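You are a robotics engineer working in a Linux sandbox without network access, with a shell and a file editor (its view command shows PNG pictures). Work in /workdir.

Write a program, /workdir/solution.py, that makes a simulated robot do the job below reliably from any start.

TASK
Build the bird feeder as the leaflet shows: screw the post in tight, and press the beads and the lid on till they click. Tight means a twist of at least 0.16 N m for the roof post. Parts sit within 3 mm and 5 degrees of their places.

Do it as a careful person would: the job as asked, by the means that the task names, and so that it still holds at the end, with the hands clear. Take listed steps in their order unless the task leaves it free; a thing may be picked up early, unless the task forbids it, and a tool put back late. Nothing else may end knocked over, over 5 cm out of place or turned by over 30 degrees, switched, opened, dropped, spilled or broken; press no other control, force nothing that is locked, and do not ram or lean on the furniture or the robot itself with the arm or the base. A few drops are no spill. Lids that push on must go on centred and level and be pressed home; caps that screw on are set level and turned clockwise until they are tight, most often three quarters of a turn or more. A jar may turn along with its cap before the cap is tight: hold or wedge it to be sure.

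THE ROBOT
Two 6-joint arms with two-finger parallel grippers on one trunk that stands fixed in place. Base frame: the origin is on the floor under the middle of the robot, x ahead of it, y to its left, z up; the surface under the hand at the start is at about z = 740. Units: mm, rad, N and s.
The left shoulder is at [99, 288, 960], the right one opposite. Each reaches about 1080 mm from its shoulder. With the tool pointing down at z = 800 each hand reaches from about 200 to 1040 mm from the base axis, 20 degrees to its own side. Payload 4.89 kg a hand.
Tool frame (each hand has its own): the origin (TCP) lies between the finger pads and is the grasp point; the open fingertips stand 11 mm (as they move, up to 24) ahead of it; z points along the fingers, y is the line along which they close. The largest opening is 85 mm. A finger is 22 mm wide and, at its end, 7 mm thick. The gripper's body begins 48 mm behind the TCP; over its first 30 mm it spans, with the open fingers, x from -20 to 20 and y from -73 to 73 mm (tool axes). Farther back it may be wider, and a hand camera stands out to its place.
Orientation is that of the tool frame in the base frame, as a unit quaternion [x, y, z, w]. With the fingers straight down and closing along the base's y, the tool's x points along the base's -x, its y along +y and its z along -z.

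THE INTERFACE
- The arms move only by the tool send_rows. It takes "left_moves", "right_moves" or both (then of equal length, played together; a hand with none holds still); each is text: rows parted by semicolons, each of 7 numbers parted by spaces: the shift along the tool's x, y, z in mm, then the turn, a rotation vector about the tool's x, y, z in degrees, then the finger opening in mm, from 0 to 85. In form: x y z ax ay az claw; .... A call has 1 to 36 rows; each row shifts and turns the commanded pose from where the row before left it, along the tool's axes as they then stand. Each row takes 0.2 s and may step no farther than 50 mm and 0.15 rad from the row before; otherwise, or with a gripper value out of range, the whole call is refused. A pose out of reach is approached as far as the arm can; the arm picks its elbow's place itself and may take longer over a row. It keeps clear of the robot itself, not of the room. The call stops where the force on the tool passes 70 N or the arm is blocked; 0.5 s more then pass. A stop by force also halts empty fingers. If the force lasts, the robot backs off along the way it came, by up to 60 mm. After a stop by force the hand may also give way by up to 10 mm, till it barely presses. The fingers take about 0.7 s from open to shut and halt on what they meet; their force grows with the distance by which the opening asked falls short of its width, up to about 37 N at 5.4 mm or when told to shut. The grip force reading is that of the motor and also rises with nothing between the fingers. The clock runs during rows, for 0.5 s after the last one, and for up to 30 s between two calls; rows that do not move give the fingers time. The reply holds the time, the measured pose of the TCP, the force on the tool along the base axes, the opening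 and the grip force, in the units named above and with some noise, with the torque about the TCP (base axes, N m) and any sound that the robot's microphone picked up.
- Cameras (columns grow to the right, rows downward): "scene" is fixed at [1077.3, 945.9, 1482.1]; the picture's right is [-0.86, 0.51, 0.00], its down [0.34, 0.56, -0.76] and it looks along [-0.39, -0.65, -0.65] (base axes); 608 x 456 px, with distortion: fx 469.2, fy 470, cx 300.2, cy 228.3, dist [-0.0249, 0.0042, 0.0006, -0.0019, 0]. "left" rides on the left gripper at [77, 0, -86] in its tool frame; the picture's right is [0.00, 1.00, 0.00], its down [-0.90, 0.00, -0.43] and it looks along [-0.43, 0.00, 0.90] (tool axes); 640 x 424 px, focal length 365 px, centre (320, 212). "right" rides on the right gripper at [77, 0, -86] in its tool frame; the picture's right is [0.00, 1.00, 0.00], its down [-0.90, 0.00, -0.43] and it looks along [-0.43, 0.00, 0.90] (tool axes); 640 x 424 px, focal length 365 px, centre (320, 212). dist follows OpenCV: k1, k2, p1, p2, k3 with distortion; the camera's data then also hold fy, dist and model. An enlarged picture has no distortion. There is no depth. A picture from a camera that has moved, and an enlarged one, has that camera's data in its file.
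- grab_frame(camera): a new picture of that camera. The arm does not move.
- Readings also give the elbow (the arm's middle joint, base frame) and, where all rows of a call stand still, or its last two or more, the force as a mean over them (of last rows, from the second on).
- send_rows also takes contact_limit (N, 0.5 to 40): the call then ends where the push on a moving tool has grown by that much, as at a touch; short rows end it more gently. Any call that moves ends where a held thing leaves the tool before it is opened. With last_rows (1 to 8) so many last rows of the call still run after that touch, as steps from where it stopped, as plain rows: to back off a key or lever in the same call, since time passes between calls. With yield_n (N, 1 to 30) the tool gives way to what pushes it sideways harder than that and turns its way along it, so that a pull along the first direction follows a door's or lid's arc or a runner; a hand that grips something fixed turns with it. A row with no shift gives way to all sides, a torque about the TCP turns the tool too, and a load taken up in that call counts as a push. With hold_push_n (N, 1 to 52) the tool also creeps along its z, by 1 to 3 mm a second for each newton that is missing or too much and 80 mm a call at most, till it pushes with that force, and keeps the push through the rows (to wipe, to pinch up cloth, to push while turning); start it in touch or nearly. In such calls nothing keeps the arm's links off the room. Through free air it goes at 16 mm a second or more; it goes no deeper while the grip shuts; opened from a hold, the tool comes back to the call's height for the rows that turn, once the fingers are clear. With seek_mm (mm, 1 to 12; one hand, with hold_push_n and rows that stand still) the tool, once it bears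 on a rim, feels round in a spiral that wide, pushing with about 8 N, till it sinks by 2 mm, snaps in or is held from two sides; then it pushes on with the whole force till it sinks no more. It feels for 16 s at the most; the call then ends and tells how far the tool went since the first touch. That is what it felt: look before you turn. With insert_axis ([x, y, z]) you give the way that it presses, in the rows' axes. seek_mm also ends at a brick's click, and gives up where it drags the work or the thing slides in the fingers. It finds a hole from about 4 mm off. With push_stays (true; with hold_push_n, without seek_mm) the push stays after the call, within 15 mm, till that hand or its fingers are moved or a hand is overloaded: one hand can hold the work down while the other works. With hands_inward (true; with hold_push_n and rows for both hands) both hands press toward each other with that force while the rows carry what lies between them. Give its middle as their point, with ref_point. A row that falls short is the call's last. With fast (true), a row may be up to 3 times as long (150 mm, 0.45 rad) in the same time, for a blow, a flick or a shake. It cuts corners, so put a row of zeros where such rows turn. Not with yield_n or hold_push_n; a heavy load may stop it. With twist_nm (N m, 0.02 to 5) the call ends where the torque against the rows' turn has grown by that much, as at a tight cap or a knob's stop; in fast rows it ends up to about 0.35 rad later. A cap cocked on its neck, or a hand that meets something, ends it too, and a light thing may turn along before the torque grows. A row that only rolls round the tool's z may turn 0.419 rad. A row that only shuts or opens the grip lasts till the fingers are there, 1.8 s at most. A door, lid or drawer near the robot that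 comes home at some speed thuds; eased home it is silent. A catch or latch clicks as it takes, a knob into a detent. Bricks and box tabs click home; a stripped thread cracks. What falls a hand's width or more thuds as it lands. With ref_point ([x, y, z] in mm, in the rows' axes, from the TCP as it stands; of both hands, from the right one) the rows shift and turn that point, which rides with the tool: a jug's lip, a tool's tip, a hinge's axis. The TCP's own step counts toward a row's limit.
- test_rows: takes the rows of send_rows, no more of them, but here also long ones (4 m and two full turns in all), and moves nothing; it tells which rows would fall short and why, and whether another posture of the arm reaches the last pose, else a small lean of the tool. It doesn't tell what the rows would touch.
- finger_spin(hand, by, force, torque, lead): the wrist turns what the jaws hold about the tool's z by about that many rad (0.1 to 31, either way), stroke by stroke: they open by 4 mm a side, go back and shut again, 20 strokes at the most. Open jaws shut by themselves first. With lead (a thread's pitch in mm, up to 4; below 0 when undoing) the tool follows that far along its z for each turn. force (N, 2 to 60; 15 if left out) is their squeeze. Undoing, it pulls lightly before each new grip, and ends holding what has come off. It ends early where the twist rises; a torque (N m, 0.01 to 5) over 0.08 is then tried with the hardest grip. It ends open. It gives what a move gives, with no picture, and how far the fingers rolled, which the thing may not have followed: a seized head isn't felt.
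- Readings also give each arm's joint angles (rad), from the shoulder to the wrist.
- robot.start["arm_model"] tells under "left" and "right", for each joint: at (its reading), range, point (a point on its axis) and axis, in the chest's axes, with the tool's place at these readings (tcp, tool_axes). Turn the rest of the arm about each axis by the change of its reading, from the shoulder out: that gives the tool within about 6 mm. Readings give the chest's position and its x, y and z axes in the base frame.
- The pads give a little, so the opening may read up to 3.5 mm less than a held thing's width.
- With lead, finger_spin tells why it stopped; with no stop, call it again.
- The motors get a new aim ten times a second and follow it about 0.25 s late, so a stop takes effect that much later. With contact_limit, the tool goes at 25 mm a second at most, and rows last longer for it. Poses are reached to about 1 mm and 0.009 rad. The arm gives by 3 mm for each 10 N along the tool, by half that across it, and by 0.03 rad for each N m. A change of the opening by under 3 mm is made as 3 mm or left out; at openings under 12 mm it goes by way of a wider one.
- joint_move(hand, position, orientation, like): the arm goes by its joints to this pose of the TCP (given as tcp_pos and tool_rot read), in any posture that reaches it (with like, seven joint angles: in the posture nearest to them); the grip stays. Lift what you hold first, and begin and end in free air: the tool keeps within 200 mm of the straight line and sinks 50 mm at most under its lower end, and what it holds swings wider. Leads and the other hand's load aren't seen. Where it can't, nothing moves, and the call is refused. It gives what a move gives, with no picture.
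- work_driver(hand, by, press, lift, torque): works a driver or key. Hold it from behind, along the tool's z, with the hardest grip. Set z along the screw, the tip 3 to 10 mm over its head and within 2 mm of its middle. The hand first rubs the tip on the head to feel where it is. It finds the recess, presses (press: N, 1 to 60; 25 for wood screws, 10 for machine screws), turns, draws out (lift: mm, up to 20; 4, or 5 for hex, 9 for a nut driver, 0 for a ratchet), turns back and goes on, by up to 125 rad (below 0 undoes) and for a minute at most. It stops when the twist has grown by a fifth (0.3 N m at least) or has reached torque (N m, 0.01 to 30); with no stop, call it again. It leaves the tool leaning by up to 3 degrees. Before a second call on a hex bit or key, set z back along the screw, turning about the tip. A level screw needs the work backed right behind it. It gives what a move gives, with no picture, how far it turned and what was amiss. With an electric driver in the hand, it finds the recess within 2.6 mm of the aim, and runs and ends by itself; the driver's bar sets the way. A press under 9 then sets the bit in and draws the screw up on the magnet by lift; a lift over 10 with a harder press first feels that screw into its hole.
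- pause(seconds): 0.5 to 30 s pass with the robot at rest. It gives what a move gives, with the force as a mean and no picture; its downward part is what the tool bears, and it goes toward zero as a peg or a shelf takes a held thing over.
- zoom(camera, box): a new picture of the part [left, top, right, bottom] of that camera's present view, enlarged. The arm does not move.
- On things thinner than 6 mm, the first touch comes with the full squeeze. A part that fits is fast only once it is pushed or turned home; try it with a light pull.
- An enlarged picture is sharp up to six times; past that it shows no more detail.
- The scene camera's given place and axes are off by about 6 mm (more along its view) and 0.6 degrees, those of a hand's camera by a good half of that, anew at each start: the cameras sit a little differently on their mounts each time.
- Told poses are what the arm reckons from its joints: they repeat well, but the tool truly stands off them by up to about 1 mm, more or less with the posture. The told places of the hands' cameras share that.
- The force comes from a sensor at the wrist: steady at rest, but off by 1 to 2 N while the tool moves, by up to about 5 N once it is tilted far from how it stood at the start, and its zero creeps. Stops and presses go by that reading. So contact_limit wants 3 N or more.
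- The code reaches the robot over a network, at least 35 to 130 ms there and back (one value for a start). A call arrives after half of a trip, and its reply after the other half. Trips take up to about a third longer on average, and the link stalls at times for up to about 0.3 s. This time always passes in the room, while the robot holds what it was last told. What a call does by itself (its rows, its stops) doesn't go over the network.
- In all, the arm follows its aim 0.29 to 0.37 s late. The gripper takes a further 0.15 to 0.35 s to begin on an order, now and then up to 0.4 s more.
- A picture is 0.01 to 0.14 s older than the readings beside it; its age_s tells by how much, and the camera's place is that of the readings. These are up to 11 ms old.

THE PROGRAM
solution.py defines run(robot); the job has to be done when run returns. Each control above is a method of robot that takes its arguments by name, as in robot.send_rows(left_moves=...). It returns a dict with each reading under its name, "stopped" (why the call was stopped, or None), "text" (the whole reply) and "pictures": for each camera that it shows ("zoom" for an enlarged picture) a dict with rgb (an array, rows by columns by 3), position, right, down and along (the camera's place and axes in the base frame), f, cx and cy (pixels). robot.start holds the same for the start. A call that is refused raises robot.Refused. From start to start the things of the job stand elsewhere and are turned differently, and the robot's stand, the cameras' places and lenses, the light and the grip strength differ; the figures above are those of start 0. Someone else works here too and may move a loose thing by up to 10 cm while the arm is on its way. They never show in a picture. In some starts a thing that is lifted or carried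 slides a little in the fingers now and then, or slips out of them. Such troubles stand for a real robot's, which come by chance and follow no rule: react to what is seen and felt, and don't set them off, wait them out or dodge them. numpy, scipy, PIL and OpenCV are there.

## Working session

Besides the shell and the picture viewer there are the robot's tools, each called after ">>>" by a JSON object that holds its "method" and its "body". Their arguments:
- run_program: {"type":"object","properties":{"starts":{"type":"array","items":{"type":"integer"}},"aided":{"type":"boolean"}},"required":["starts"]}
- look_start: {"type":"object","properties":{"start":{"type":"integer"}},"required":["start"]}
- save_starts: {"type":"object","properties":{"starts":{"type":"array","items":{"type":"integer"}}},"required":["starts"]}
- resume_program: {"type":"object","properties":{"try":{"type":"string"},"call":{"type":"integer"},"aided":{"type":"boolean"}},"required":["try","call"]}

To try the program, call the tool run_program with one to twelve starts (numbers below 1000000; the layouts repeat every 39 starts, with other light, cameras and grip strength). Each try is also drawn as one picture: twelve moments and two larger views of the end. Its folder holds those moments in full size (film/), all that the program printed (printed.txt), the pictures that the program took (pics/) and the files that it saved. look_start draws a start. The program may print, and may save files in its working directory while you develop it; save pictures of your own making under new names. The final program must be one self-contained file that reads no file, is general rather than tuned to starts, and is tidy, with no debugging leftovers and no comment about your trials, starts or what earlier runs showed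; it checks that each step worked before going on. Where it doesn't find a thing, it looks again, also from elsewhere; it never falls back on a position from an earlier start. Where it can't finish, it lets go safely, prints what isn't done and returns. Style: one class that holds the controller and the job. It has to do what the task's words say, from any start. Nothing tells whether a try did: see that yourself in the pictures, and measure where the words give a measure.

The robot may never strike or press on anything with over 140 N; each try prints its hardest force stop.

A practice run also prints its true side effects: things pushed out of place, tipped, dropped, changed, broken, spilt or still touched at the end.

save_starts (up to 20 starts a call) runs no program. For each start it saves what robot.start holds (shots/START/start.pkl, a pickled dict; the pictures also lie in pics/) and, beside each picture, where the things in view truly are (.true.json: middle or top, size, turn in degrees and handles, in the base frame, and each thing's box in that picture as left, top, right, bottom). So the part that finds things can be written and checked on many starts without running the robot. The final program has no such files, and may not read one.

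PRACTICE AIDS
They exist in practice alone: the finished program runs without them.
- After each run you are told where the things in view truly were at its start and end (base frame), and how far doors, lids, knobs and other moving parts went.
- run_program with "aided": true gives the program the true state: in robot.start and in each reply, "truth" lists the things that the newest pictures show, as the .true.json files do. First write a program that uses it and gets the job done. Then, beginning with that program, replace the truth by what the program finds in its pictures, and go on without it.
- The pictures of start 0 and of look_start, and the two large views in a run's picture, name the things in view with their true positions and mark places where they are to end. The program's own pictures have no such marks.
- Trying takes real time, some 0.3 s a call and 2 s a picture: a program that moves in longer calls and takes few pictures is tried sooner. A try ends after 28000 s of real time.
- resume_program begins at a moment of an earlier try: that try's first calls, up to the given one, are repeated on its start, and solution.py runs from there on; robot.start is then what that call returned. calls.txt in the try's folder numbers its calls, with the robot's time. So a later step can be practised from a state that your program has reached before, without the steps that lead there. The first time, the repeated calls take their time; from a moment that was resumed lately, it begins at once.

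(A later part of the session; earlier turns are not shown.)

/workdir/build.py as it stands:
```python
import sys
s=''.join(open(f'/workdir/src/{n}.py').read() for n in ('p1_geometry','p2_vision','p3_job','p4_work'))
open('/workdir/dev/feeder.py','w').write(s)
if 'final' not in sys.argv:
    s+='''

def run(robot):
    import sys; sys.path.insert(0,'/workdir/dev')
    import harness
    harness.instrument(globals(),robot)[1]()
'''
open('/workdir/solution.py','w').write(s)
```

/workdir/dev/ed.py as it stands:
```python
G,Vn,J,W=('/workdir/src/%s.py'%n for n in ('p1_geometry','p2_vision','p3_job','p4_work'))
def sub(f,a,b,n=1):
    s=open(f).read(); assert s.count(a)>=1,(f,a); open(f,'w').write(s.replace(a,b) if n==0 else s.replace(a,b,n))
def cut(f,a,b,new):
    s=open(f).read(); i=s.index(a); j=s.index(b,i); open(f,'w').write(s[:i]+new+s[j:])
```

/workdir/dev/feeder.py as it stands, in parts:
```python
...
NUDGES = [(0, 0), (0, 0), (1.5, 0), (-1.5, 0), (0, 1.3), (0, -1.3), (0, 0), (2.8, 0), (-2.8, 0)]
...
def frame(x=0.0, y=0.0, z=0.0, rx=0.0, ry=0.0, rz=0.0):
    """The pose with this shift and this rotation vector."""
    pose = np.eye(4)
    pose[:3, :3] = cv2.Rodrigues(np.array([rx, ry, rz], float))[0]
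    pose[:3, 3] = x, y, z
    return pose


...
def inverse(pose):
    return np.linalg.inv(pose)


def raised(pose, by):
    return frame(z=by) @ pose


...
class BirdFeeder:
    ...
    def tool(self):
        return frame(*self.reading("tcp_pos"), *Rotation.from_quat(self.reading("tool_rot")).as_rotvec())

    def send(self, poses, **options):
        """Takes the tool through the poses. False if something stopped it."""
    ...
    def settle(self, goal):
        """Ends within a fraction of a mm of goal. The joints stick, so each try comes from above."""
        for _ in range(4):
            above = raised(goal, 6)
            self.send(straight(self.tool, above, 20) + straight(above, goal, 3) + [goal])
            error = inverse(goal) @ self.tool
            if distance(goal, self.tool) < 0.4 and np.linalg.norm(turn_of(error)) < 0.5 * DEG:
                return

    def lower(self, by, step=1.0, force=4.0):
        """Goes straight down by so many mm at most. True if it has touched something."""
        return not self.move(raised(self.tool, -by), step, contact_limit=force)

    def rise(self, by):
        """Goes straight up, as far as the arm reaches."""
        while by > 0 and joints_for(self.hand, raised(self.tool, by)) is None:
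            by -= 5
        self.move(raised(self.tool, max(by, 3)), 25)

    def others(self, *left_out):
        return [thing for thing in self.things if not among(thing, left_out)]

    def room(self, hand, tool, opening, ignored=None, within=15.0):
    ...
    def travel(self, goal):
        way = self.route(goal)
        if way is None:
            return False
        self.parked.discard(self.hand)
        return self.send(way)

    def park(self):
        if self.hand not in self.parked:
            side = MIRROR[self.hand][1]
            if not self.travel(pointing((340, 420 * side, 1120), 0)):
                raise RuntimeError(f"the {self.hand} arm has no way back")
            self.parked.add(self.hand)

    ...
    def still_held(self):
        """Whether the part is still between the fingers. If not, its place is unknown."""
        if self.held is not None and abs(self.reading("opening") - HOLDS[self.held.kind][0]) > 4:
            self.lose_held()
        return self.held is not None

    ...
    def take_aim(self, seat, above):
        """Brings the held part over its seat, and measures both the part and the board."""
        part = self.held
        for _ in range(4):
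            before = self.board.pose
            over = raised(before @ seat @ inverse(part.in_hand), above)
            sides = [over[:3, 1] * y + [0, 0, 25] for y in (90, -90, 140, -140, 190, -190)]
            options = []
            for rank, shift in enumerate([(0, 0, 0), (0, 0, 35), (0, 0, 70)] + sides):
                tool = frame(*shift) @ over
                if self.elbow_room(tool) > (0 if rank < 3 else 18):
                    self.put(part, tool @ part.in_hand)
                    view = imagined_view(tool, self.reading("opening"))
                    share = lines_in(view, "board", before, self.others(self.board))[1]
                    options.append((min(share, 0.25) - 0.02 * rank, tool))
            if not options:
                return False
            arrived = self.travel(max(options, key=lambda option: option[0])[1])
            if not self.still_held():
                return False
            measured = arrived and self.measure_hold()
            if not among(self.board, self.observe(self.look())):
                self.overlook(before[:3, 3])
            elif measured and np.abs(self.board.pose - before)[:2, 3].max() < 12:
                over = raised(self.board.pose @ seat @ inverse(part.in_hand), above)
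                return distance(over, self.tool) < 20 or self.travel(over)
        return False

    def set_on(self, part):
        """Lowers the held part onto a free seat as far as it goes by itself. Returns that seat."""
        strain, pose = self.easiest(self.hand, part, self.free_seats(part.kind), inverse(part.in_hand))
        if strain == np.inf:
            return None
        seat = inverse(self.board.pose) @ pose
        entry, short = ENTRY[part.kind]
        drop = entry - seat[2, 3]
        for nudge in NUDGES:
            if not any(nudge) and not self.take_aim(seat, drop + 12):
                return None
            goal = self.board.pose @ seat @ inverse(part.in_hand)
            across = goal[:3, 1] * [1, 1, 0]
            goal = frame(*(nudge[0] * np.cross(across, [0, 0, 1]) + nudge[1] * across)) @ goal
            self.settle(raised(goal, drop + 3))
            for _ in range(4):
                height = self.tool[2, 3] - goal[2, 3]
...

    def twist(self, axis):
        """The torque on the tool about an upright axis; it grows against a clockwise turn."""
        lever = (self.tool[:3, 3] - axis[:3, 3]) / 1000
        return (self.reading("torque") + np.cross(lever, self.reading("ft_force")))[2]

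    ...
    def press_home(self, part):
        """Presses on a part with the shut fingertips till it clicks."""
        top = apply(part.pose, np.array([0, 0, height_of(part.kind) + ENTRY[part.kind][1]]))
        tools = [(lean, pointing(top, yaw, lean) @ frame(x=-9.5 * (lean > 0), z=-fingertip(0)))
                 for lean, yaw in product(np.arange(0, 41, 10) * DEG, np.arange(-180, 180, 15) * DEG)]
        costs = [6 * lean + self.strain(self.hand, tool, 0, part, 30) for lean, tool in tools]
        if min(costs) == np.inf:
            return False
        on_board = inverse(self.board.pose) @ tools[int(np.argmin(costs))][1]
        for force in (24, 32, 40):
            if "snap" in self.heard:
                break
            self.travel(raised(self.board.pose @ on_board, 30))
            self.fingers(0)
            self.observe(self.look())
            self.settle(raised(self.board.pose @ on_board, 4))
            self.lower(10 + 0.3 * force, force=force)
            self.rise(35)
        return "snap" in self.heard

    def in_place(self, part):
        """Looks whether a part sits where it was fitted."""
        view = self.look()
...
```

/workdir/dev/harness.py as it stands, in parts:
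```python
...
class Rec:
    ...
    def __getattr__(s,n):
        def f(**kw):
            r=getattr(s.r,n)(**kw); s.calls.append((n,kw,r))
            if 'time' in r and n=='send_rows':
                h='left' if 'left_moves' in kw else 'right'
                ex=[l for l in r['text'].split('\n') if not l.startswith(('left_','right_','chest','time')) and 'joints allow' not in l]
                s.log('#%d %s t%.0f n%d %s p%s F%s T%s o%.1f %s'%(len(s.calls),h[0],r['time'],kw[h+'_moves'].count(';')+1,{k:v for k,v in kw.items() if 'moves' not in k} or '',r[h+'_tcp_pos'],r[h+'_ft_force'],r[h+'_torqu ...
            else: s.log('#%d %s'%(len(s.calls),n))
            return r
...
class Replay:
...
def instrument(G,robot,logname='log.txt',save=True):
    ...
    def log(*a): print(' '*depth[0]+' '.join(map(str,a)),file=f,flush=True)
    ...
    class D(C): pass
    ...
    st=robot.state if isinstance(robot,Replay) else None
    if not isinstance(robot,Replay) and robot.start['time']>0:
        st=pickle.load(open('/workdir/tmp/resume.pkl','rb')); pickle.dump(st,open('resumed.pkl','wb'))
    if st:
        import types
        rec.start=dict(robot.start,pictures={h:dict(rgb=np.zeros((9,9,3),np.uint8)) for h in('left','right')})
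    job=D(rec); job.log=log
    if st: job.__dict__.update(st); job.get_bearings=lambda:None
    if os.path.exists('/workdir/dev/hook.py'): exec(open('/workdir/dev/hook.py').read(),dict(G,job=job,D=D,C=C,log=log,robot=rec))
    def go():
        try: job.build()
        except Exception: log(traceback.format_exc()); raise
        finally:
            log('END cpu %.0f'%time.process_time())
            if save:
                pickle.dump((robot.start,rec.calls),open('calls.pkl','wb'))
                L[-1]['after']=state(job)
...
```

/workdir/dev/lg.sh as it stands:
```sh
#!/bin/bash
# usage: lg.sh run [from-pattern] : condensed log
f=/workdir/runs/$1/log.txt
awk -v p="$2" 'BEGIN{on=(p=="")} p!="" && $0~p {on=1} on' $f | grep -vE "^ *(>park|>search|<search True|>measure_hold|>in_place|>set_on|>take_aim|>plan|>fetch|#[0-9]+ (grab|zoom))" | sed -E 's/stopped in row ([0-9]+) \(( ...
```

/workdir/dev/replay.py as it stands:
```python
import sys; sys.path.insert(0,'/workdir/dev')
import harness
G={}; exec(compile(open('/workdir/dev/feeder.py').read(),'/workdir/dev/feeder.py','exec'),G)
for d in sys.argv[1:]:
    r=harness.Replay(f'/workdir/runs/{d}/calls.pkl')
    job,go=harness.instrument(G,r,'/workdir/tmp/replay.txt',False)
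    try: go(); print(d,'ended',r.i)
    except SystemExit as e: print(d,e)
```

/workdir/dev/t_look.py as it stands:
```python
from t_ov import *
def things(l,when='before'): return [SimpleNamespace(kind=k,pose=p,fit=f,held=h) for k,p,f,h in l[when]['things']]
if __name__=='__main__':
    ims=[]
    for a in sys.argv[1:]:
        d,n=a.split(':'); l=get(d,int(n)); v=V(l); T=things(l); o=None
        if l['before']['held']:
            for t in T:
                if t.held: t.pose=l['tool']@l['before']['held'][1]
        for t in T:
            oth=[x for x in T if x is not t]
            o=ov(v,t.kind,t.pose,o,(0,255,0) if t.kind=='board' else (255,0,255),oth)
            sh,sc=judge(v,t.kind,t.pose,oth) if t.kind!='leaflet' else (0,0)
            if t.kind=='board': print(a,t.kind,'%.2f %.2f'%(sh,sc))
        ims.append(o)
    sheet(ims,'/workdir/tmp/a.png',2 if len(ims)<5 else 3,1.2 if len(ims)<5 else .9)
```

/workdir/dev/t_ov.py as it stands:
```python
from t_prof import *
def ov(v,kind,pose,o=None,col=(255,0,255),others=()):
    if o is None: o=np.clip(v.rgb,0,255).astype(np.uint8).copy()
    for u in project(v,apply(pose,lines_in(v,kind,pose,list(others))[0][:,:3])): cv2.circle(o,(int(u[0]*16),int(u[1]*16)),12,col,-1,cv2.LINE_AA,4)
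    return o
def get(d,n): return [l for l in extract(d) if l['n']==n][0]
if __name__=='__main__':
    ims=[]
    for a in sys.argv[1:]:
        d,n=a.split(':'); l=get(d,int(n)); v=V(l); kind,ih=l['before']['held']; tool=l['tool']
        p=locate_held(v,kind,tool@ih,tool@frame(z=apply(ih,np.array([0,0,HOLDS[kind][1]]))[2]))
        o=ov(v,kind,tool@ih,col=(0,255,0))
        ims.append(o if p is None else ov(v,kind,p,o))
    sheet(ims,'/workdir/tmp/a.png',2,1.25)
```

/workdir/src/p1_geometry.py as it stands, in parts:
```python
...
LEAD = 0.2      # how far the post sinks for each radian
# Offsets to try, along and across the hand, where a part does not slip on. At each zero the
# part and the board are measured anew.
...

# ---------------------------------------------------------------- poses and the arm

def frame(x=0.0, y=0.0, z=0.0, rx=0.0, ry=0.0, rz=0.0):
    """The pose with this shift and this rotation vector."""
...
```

```bash
cd /workdir/dev && python3 - <<'E'
from ed import *
cut(W,"        for nudge in NUDGES:","    def twist(",'''        for _ in range(4):
            if not self.take_aim(seat, drop + 12):
                return None
            goal = self.board.pose @ seat @ inverse(part.in_hand)
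            self.settle(raised(goal, drop + 3))
            heights = np.r_[drop + 2:drop - 4:-1, drop - 4:short + 7:-3, short + 5:short - 5:-1]
            start = raised(self.tool, goal[2, 3] - self.tool[2, 3])
            free = self.send([raised(start, height) for height in heights], contact_limit=4)
            if not free and self.still_held() and self.tool[2, 3] - goal[2, 3] > short + 2.5:
                self.send([self.tool] * 2, hold_push_n=10, seek_mm=4,
                          insert_axis=list(-self.tool[2, :3]))
            if not self.still_held():
                return None
            left = self.tool[2, 3] - goal[2, 3]
            if not free and short - 6 < left < short + 2.5:
                return seat
            self.rise(drop + 8 - left)
        return None

''')
H='/workdir/dev/harness.py'
sub(H,"' | '.join(ex)[:170]","' | '.join(ex)[:400]")
open('/workdir/dev/hook.py','w').write('''
offs=[(1,0),(0,-2),(2.5,2),(-1.5,1),(1.5,-1.5)]
def settle(self,goal):
    if self.held is not None and offs: goal=frame(*offs.pop(0))@goal; log('OFFSET')
    C.settle(self,goal)
D.settle=settle
''')
E
cd .. && python3 build.py
```

```text
(no output)
```

>>> {"method": "resume_program", "body": {"try": "018_start2", "call": 230}}

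```text
start 2: the program ran to its end; ended at 864 s after 139 calls; force stops 0; side effects: none; picture: runs/020_start2/film.png
truly, at the start (base frame, mm): feeder board middle [657.0, 93.0, 780.0], turned -52.0 degrees; seed cup middle [723.0, 384.0, 763.0], turned 130.0 degrees; seed cup middle [889.0, 561.0, 763.0], turned 123.0 degrees; thread spool middle [718.0, 215.0, 754.0], turned 52.0 degrees; thread spool middle [563.0, 308.0, 754.0], turned -107.0 degrees; thread spool middle [453.0, 147.0, 754.0], turned 29.0 degrees; thread spool middle [565.0, -118.0, 754.0], turned -138.0 degrees; long rail middle [582.0, -4.0, 746.0], turned -46.0 degrees; long rail middle [500.0, 21.0, 746.0], turned 138.0 degrees; short rail middle [465.0, -60.0, 746.0], turned -6.0 degrees; short rail middle [581.0, -200.0, 746.0], turned -46.0 degrees; roof post middle [667.0, 258.0, 807.0], turned -111.0 degrees; wooden bead middle [802.0, 218.0, 751.0], turned 168.0 degrees; wooden bead middle [764.0, 298.0, 751.0], turned 54.0 degrees; wooden bead middle [373.0, 91.0, 751.0], turned -139.0 degrees; wooden bead middle [310.0, 2.0, 751.0], turned 110.0 degrees
truly, at the end (base frame, mm): feeder board middle [655.0, 97.0, 780.0], turned -51.0 degrees; seed cup middle [625.0, 134.0, 774.0], turned 97.0 degrees; seed cup middle [684.0, 61.0, 774.0], turned -157.0 degrees; thread spool middle [559.0, 130.0, 772.0], turned 62.0 degrees; thread spool middle [646.0, 198.0, 772.0], turned -59.0 degrees; thread spool middle [751.0, 66.0, 772.0], turned 68.0 degrees; thread spool middle [665.0, -3.0, 772.0], turned -90.0 degrees; long rail middle [612.0, 64.0, 792.0], turned -52.0 degrees; long rail middle [699.0, 131.0, 792.0], turned 129.0 degrees; short rail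 middle [602.0, 163.0, 804.0], turned 38.0 degrees; short rail middle [707.0, 31.0, 804.0], turned 38.0 degrees; roof post middle [655.0, 97.0, 826.0], turned -126.0 degrees; wooden bead middle [645.0, 198.0, 821.0], turned -163.0 degrees; wooden bead middle [559.0, 130.0, 821.0], turned 96.0 degrees; wooden bead middle [665.0, -3.0, 821.0], turned -164.0 degrees; pot lid middle [655.0, 97.0, 908.0], turned 76.0 degrees
The bird feeder is built.
```

```bash
cd /workdir && W=420 dev/lg.sh 020_start2 | grep -E "OFFSET|seek|contact_limit': (4|24)|set_on|take_aim|mount_part|END|left the"
```

```text
 >mount_part bead<801.6 217.8 740.0 y0.0 t0.0>
   <take_aim True board<654.9 95.3 740.0 y-232.2 t0.0>
   OFFSET
   #10 l t597 n16 {'contact_limit': 4} p[647.0, 196.1, 846.0] F[-0.4, -0.2, -0.4] T0.03 o21.2 STOP7 touch
   #11 l t604 n2 {'hold_push_n': 10, 'seek_mm': 4, 'insert_axis': [np.float64(0.0012413259600032181), np.float64(0.002540620443099226), np.float64(0.9999960021708212)]} p[644.6, 198.5, 839.0] F[0.2, -0.1, 0.2] T0.01 o21.6 the left tool went since the first touch: [-2.1, 2.5, 0.0] | STOP2 it sank and bears again, or is held from two sides; the commanded pose is now the measured one
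  <set_on <85.0 -55.0 70.0 y-90.0 t0.0> 
   #19 l t620 n19 {'contact_limit': 24} p[645.7, 198.7, 856.3] F[-0.2, -0.1, 1.2] T0.01 o0.0 heard: snap | STOP19 touch
 <mount_part True 
 >mount_part bead<763.5 298.5 740.0 y0.0 t0.0>
   <take_aim True board<655.2 98.3 740.0 y-230.9 t0.0>
   OFFSET
   #32 l t644 n16 {'contact_limit': 4} p[558.3, 127.5, 846.6] F[-0.2, 0.0, 0.1] T0.02 o21.6 STOP6 touch
   #33 l t649 n2 {'hold_push_n': 10, 'seek_mm': 4, 'insert_axis': [np.float64(0.0013405456020599232), np.float64(-0.003769534200419612), np.float64(0.9999919967426742)]} p[558.4, 130.0, 837.3] F[0.1, 0.5, 1.3] T0.02 o21.6 the left tool went since the first touch: [0.1, 2.6, -9.1] | STOP2 it sank and bears again, or is held from two sides; the commanded pose is now the measured one
  <set_on <85.0 55.0 70.0 y-90.0 t0.0> 
   #41 l t665 n19 {'contact_limit': 24} p[559.8, 129.6, 855.8] F[-0.1, 0.1, 1.0] T0.01 o0.0 heard: snap | STOP18 touch
 <mount_part True 
 >mount_part bead<373.4 91.3 740.0 y0.0 t0.0>
   <take_aim True board<655.4 97.3 740.0 y-231.0 t0.0>
   OFFSET
   #54 l t691 n16 {'contact_limit': 4} p[754.1, 68.0, 846.7] F[-0.2, -0.3, 0.4] T0.01 o21.2 STOP7 touch
   #55 l t699 n2 {'hold_push_n': 10, 'seek_mm': 4, 'insert_axis': [np.float64(0.0020061485851345646), np.float64(-0.005658059782026593), np.float64(0.9999819807013312)]} p[750.0, 65.1, 836.9] F[-0.3, -0.3, 2.0] T0.01 o21.6 the left tool went since the first touch: [-4.0, -2.8, -9.6] | STOP2 it sank and bears again, or is held from two sides; the commanded pose is now the measured one
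  <set_on <-85.0 -55.0 70.0 y-90.0 t0.0> 
   #63 l t715 n19 {'contact_limit': 24} p[751.9, 65.3, 855.8] F[-4.6, -0.5, 22.6] T0.02 o0.0 heard: snap
 <mount_part True 
 >mount_part bead<310.6 2.0 740.0 y0.0 t0.0>
   <take_aim True board<654.5 97.4 740.0 y-231.2 t0.0>
   OFFSET
   #77 l t745 n16 {'contact_limit': 4} p[663.4, -2.1, 845.2] F[0.1, 0.0, 0.5] T0.02 o21.6 STOP9 touch
   #78 l t748 n2 {'hold_push_n': 10, 'seek_mm': 4, 'insert_axis': [np.float64(0.0025482187950619274), np.float64(-0.0012251436246065138), np.float64(0.9999960027940469)]} p[664.0, -2.8, 836.6] F[-0.1, -0.5, 1.2] T0.02 o21.6 the left tool went since the first touch: [0.9, -0.7, -8.3] | STOP2 it sank and bears again, or is held from two sides; the commanded pose is now the measured one
  <set_on <-85.0 55.0 70.0 y-90.0 t0.0> 
   #89 l t771 n19 {'contact_limit': 24} p[664.9, -3.8, 856.1] F[-0.1, 0.4, 1.8] T0.02 o0.0 heard: snap | STOP19 touch
 <mount_part True 
 >mount_part lid<979.1 370.3 740.0 y0.0 t0.0>
   <take_aim False board<654.8 97.6 740.0 y-231.5 t0.0>
  <set_on None 
 <mount_part False 
   OFFSET
 >mount_part lid<782.3 309.7 740.0 y0.0 t0.0>
   <take_aim True board<656.1 97.4 740.0 y-231.2 t0.0>
   #134 l t852 n16 {'contact_limit': 4} p[656.5, 96.8, 940.3] F[-0.1, -0.1, 0.2] T0.02 o29.6 STOP8 touch
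   #135 l t855 n2 {'hold_push_n': 10, 'seek_mm': 4, 'insert_axis': [np.float64(0.0019664345820428397), np.float64(-0.00036608090387979617), np.float64(0.9999979995579023)]} p[655.6, 97.2, 933.0] F[-0.2, -0.3, 0.6] T0.0 o29.6 the left tool went since the first touch: [-1.2, 0.3, -6.9] | STOP2 it sank and bears again, or is held from two sides; the commanded pose is now the measured one
  <set_on <0.0 0.0 143.0 y-150.0 t0.0> 
 <mount_part True 
END cpu 31
```

```bash
cd /workdir && W=200 dev/lg.sh 020_start2 "do_step lid" | grep -vE " n[2-7]  p"; grep -n "snap" runs/020_start2/log.txt | cut -c1-60; python3 - <<'E'
import pickle
s,c=pickle.load(open('/workdir/runs/020_start2/calls.pkl','rb'))
print(c[134][2]['text'][-900:])
E
```

```text
>do_step lid
 >mount_part lid<979.1 370.3 740.0 y0.0 t0.0>
   <plan [<979.1 370.3 740.0 y0.0 t0.0>,<-1.8 0.0 50.0 y0.0 t10.0>] 
   #91 l t777 n19  p[977.7, 371.4, 844.6] F[0.3, -0.1, -0.3] T0.01 o40.0 
   #93 l t782 n11 {'contact_limit': 6} p[977.1, 369.3, 790.5] F[0.0, -0.3, -0.5] T0.02 o40.0 
   #94 l t783 n1  p[977.1, 369.1, 790.6] F[-1.1, -0.6, 1.5] T0.02 o29.6 
  <fetch True 
    #96 l t790 n21  p[652.7, 99.3, 957.7] F[-0.2, 0.2, -2.1] T0.01 o29.6 
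    <measure_hold True lid d[-0.58, -0.25, -0.06] rot[0.1, -0.6, 0.1]
    >overlook [654.81, 97.64, 740.0]
     #99 l t794 n12  p[520.1, 169.9, 1081.9] F[0.2, -0.1, -1.9] T0.0 o29.6 
    #101 l t798 n12  p[653.0, 98.2, 955.9] F[0.0, -0.2, -1.5] T0.01 o29.6 
    <measure_hold True lid d[0.28, -0.13, 0.13] rot[0.1, 0.1, 0.1]
    >overlook [654.81, 97.64, 740.0]
     #104 l t802 n12  p[520.7, 170.0, 1082.1] F[-0.5, -0.2, -2.0] T0.03 o29.6 
    #106 l t806 n12  p[654.0, 98.6, 956.2] F[-0.1, -0.1, -1.6] T0.02 o29.6 
    <measure_hold True lid d[-0.13, 0.13, -0.11] rot[0.0, 0.0, 0.0]
    >overlook [654.81, 97.64, 740.0]
     #109 l t810 n12  p[520.3, 171.5, 1082.2] F[0.4, -0.4, -2.0] T0.01 o29.6 
    #111 l t814 n12  p[652.4, 97.4, 955.4] F[0.2, -0.3, -1.8] T0.02 o29.6 
    <measure_hold True lid d[0.27, 0.13, -0.11] rot[0.0, 0.5, 0.0]
    >overlook [654.81, 97.64, 740.0]
     #114 l t818 n12  p[521.2, 170.6, 1083.1] F[0.3, -0.5, -2.0] T0.0 o29.6 
   <take_aim False board<654.8 97.6 740.0 y-231.5 t0.0>
  <set_on None 
 <mount_part False 
 >put_away
  >set_down [8]
   #116 l t822 n18  p[778.1, 311.0, 845.1] F[0.5, 0.0, -1.7] T0.01 o29.6 
   <measure_hold True lid d[0.2, -0.44, 0.22] rot[0.1, -0.1, 0.1]
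   OFFSET
   #120 l t828 n16 {'contact_limit': 3} p[779.7, 309.6, 790.9] F[0.5, -0.1, -1.8] T0.02 o29.6 STOP9 touch
   #121 l t829 n1  p[779.8, 309.6, 790.8] F[0.3, 0.1, -0.5] T0.01 o40.4 
  <set_down True 
 <put_away None 
 >mount_part lid<782.3 309.7 740.0 y0.0 t0.0>
   <plan [<782.3 309.7 740.0 y0.0 t0.0>,<-0.0 0.0 48.4 y0.0 t0.0>] 
   #126 l t838 n11 {'contact_limit': 6} p[783.1, 310.7, 788.4] F[0.2, -0.6, 0.2] T0.0 o40.4 
   #127 l t839 n1  p[783.1, 310.7, 788.6] F[0.4, -0.2, -0.3] T-0.01 o29.6 
  <fetch True 
    #129 l t844 n11  p[725.3, 272.9, 978.5] F[0.6, 0.0, -1.8] T0.01 o29.6 
    <measure_hold True lid d[0.28, 0.28, 0.09] rot[-0.1, 0.2, -0.1]
    #132 l t848 n10  p[656.9, 97.1, 953.8] F[0.1, -0.1, -1.6] T0.01 o29.6 
   <take_aim True board<656.1 97.4 740.0 y-231.2 t0.0>
   #134 l t852 n16 {'contact_limit': 4} p[656.5, 96.8, 940.3] F[-0.1, -0.1, 0.2] T0.02 o29.6 STOP8 touch
   #135 l t855 n2 {'hold_push_n': 10, 'seek_mm': 4, 'insert_axis': [np.float64(0.0019664345820428397), np.float64(-0.00036608090387979617), np.float64(0.9999979995579023)]} p[655.6, 97.2, 933.0] F[-0.
  <set_on <0.0 0.0 143.0 y-150.0 t0.0> 
  #136 l t856 n1  p[655.7, 97.1, 933.0] F[0.1, 0.1, 0.0] T0.02 o40.4 heard: snap
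  <in_place True board<655.3 96.8 740.0 y-231.5 t0.0>
  >press_home lid<655.3 96.8 883.0 y-21.5 t0.0>
  <press_home True 
 <mount_part True 
<do_step None 
 #139 l t864 n23  p[340.2, 419.7, 1121.5] F[0.3, 0.1, 0.0] T0.01 o40.4 
END cpu 31
48:   #19 l t620 n19 {'contact_limit': 24} p[645.7, 198.7, 8
90:   #41 l t665 n19 {'contact_limit': 24} p[559.8, 129.6, 8
132:   #63 l t715 n19 {'contact_limit': 24} p[751.9, 65.3, 8
178:   #89 l t771 n19 {'contact_limit': 24} p[664.9, -3.8, 8
279:  #136 l t856 n1  p[655.7, 97.1, 933.0] F[0.1, 0.1, 0.0]
 force: [-2.46, 0.53, 4.24]
left_torque: [0.08, 0.07, 0.0]
left_opening: 29.6
left_grasp_force: 39.8
left_joint angles: [0.297, 0.499, 0.0, 1.492, 2.002, 1.567, -0.073]
left_elbow: [252.0, 353.9, 1333.2]
right_tcp_pos: [339.9, -419.7, 1120.0]
right_tool_rot: [0.0, 1.0, 0.0, 0.0]
right_ft_force: [1.2, -0.7, -1.1]
right_mean force: [1.23, -0.74, -0.96]
right_torque: [0.11, 0.16, -0.01]
right_opening: 85.2
right_grasp_force: 0.1
right_joint angles: [-0.499, -0.607, 0.0, 2.042, 1.435, 1.571, -0.499]
right_elbow: [-150.0, -298.0, 1309.1]
left joints allow a turn about the tool's z of: [2.967, -3.142]
the left tool went since the first touch: [-1.2, 0.3, -6.9]
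chest position: [-0.1, 0.2, 960.1]
chest axes: [[1.0, 0.0, 0.0001], [0.0, 1.0, -0.0001], [-0.0001, 0.0001, 1.0]]
stopped in row 2 (left hand): it sank and bears again, or is held from two sides; the commanded pose is now the measured one
```

```bash
cd /workdir/dev && sed -i 's/def things(l,when=.before.): return .*/def things(l,when="before"):\n    T=[SimpleNamespace(kind=k,pose=p,fit=f,held=h,seat=None) for k,p,f,h in l[when]["things"]]\n    B=[t for t in T if t.kind=="board"]\n    for t in T:\n        if t.fit: t.seat=inverse(B[0].pose)@t.pose\n    return T/' t_look.py && python3 t_look.py 020_start2:98 020_start2:100 020_start2:131 020_start2:137
```

```text
020_start2:98 board 0.02 0.58
020_start2:100 board 0.00 0.00
020_start2:131 board 0.19 0.56Traceback (most recent call last):
  File "/workdir/dev/t_look.py", line 11, in <module>
    d,n=a.split(':'); l=get(d,int(n)); v=V(l); T=things(l); o=None
                        ~~~^^^^^^^^^^
  File "/workdir/dev/t_ov.py", line 6, in get
    def get(d,n): return [l for l in extract(d) if l['n']==n][0]
                         ~~~~~~~~~~~~~~~~~~~~~~~~~~~~~~~~~~~~^^^
IndexError: list index out of range
```

View /workdir/tmp/a.png

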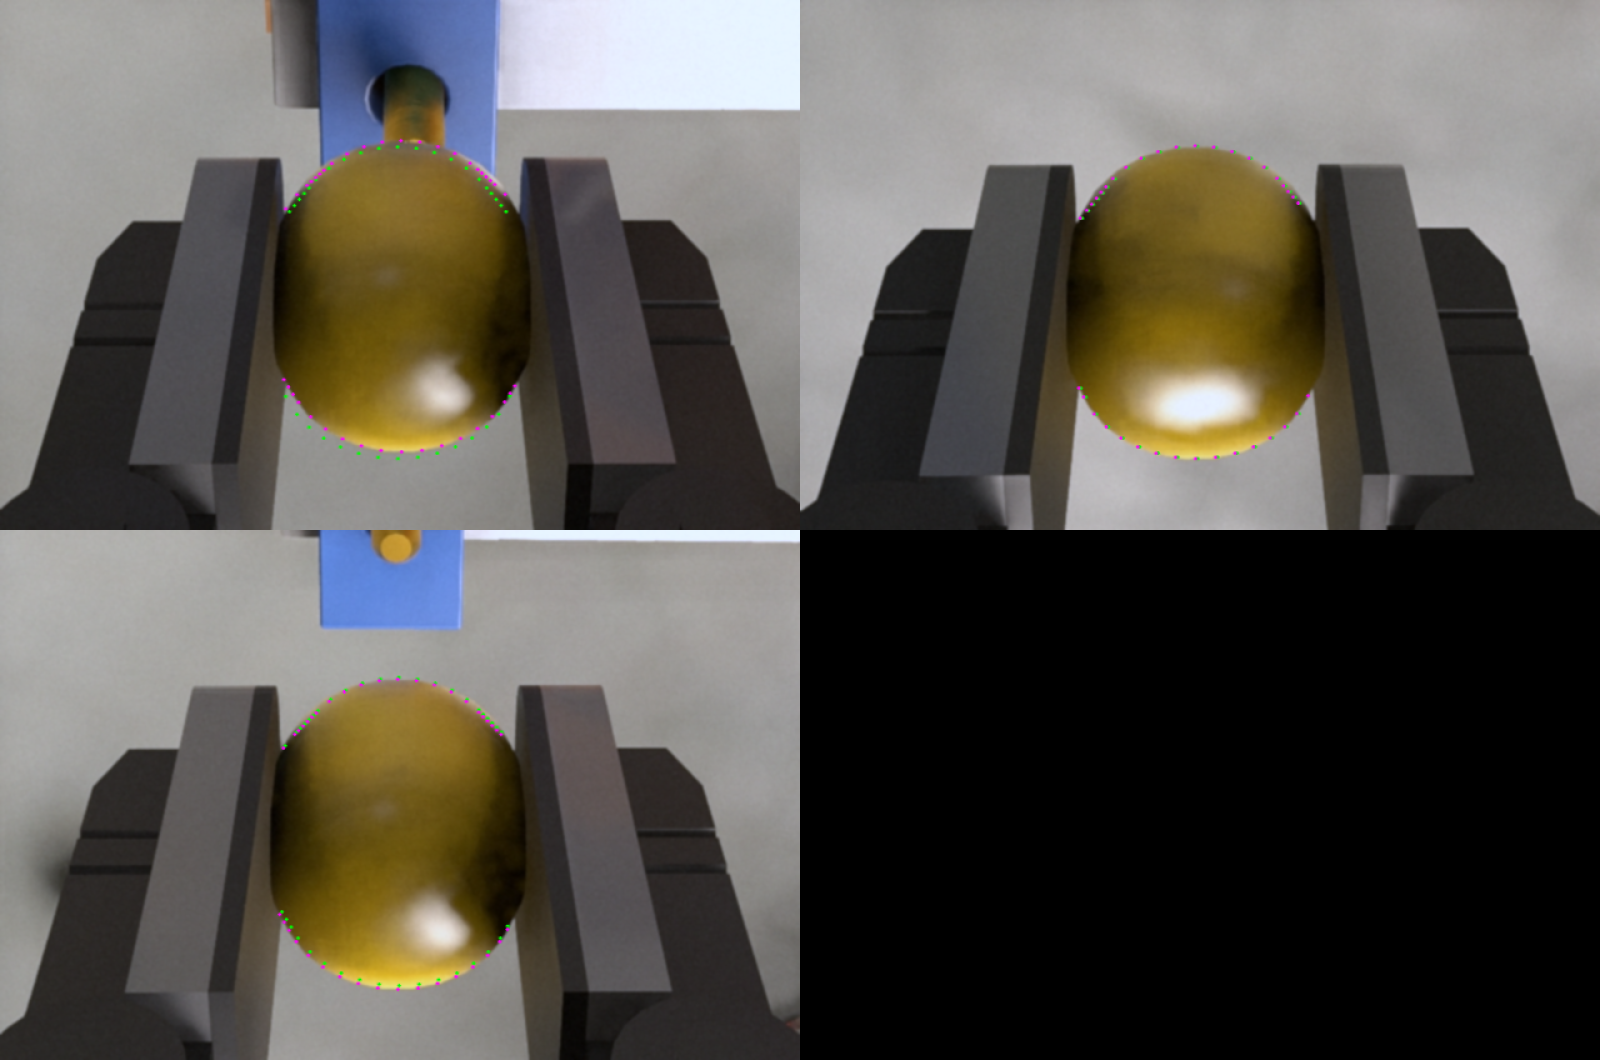

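```bash
cd /workdir/dev && rm hook.py && python3 - <<'E'
from ed import *
sub(W,"for y in (90, -90, 140, -140, 190, -190)]","for y in (90, -90, 140, -140, 190, -190, 240, -240)]")
sub(W,"options.append((min(share, 0.25) - 0.02 * rank, tool))","options.append((min(share, 0.25) + (share > 0.12) - 0.015 * rank, tool))")
sub(W,'''            if "snap" in self.heard:
                break
            self.travel(''','''            self.travel(''')
sub(W,'''            self.rise(35)
        return "snap" in self.heard
''','''            self.rise(35)
            if "snap" in self.heard:
                return True
        return False
''')
sub(W,"insert_axis=list(-self.tool[2, :3]))","insert_axis=(-self.tool[2, :3]).tolist())")
cut(G,"# Offsets to try, along","\n\n# ---------------------------------------------------------------- poses","")
E
cd .. && python3 build.py && sed -n 60,75p src/p1_geometry.py && python3 dev/replay.py 020_start2 018_start0
```

```text
ENTRY = {"post": (STUD_TOP, 5), "cup": (BOARD_TOP, 0), "spool": (DOWEL_TOP, 0),
         "long rail": (DOWEL_TOP, 0), "short rail": (DOWEL_TOP, 0), "bead": (DOWEL_TOP, 1.6),
         "lid": (153, 2)}
# Where the pads take a part: its width there, that height, and the lowest the fingers may go.
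HOLDS = {"post": (28, 97, 84), "cup": (48, 41, 28), "spool": (26, 17, 3.5), "bead": (22, 11, 3),
         "long rail": (18, 7, 2.5), "short rail": (18, 7, 2.5), "lid": (30, 40, 25)}
LEANS = (0, 10, -10, 20, -20, 28, 35)
PLAY = 10       # the fingers open so much wider than a part
HOVER = 55      # the height from which a part is looked at before it is taken
TIGHT = 0.26    # N m; the task asks for at least 0.16
LEAD = 0.2      # how far the post sinks for each radian


# ---------------------------------------------------------------- poses and the arm

def frame(x=0.0, y=0.0, z=0.0, rx=0.0, ry=0.0, rz=0.0):
020_start2 diverged at 10: send_rows send_rows
018_start0 diverged at 42: send_rows send_rows
```

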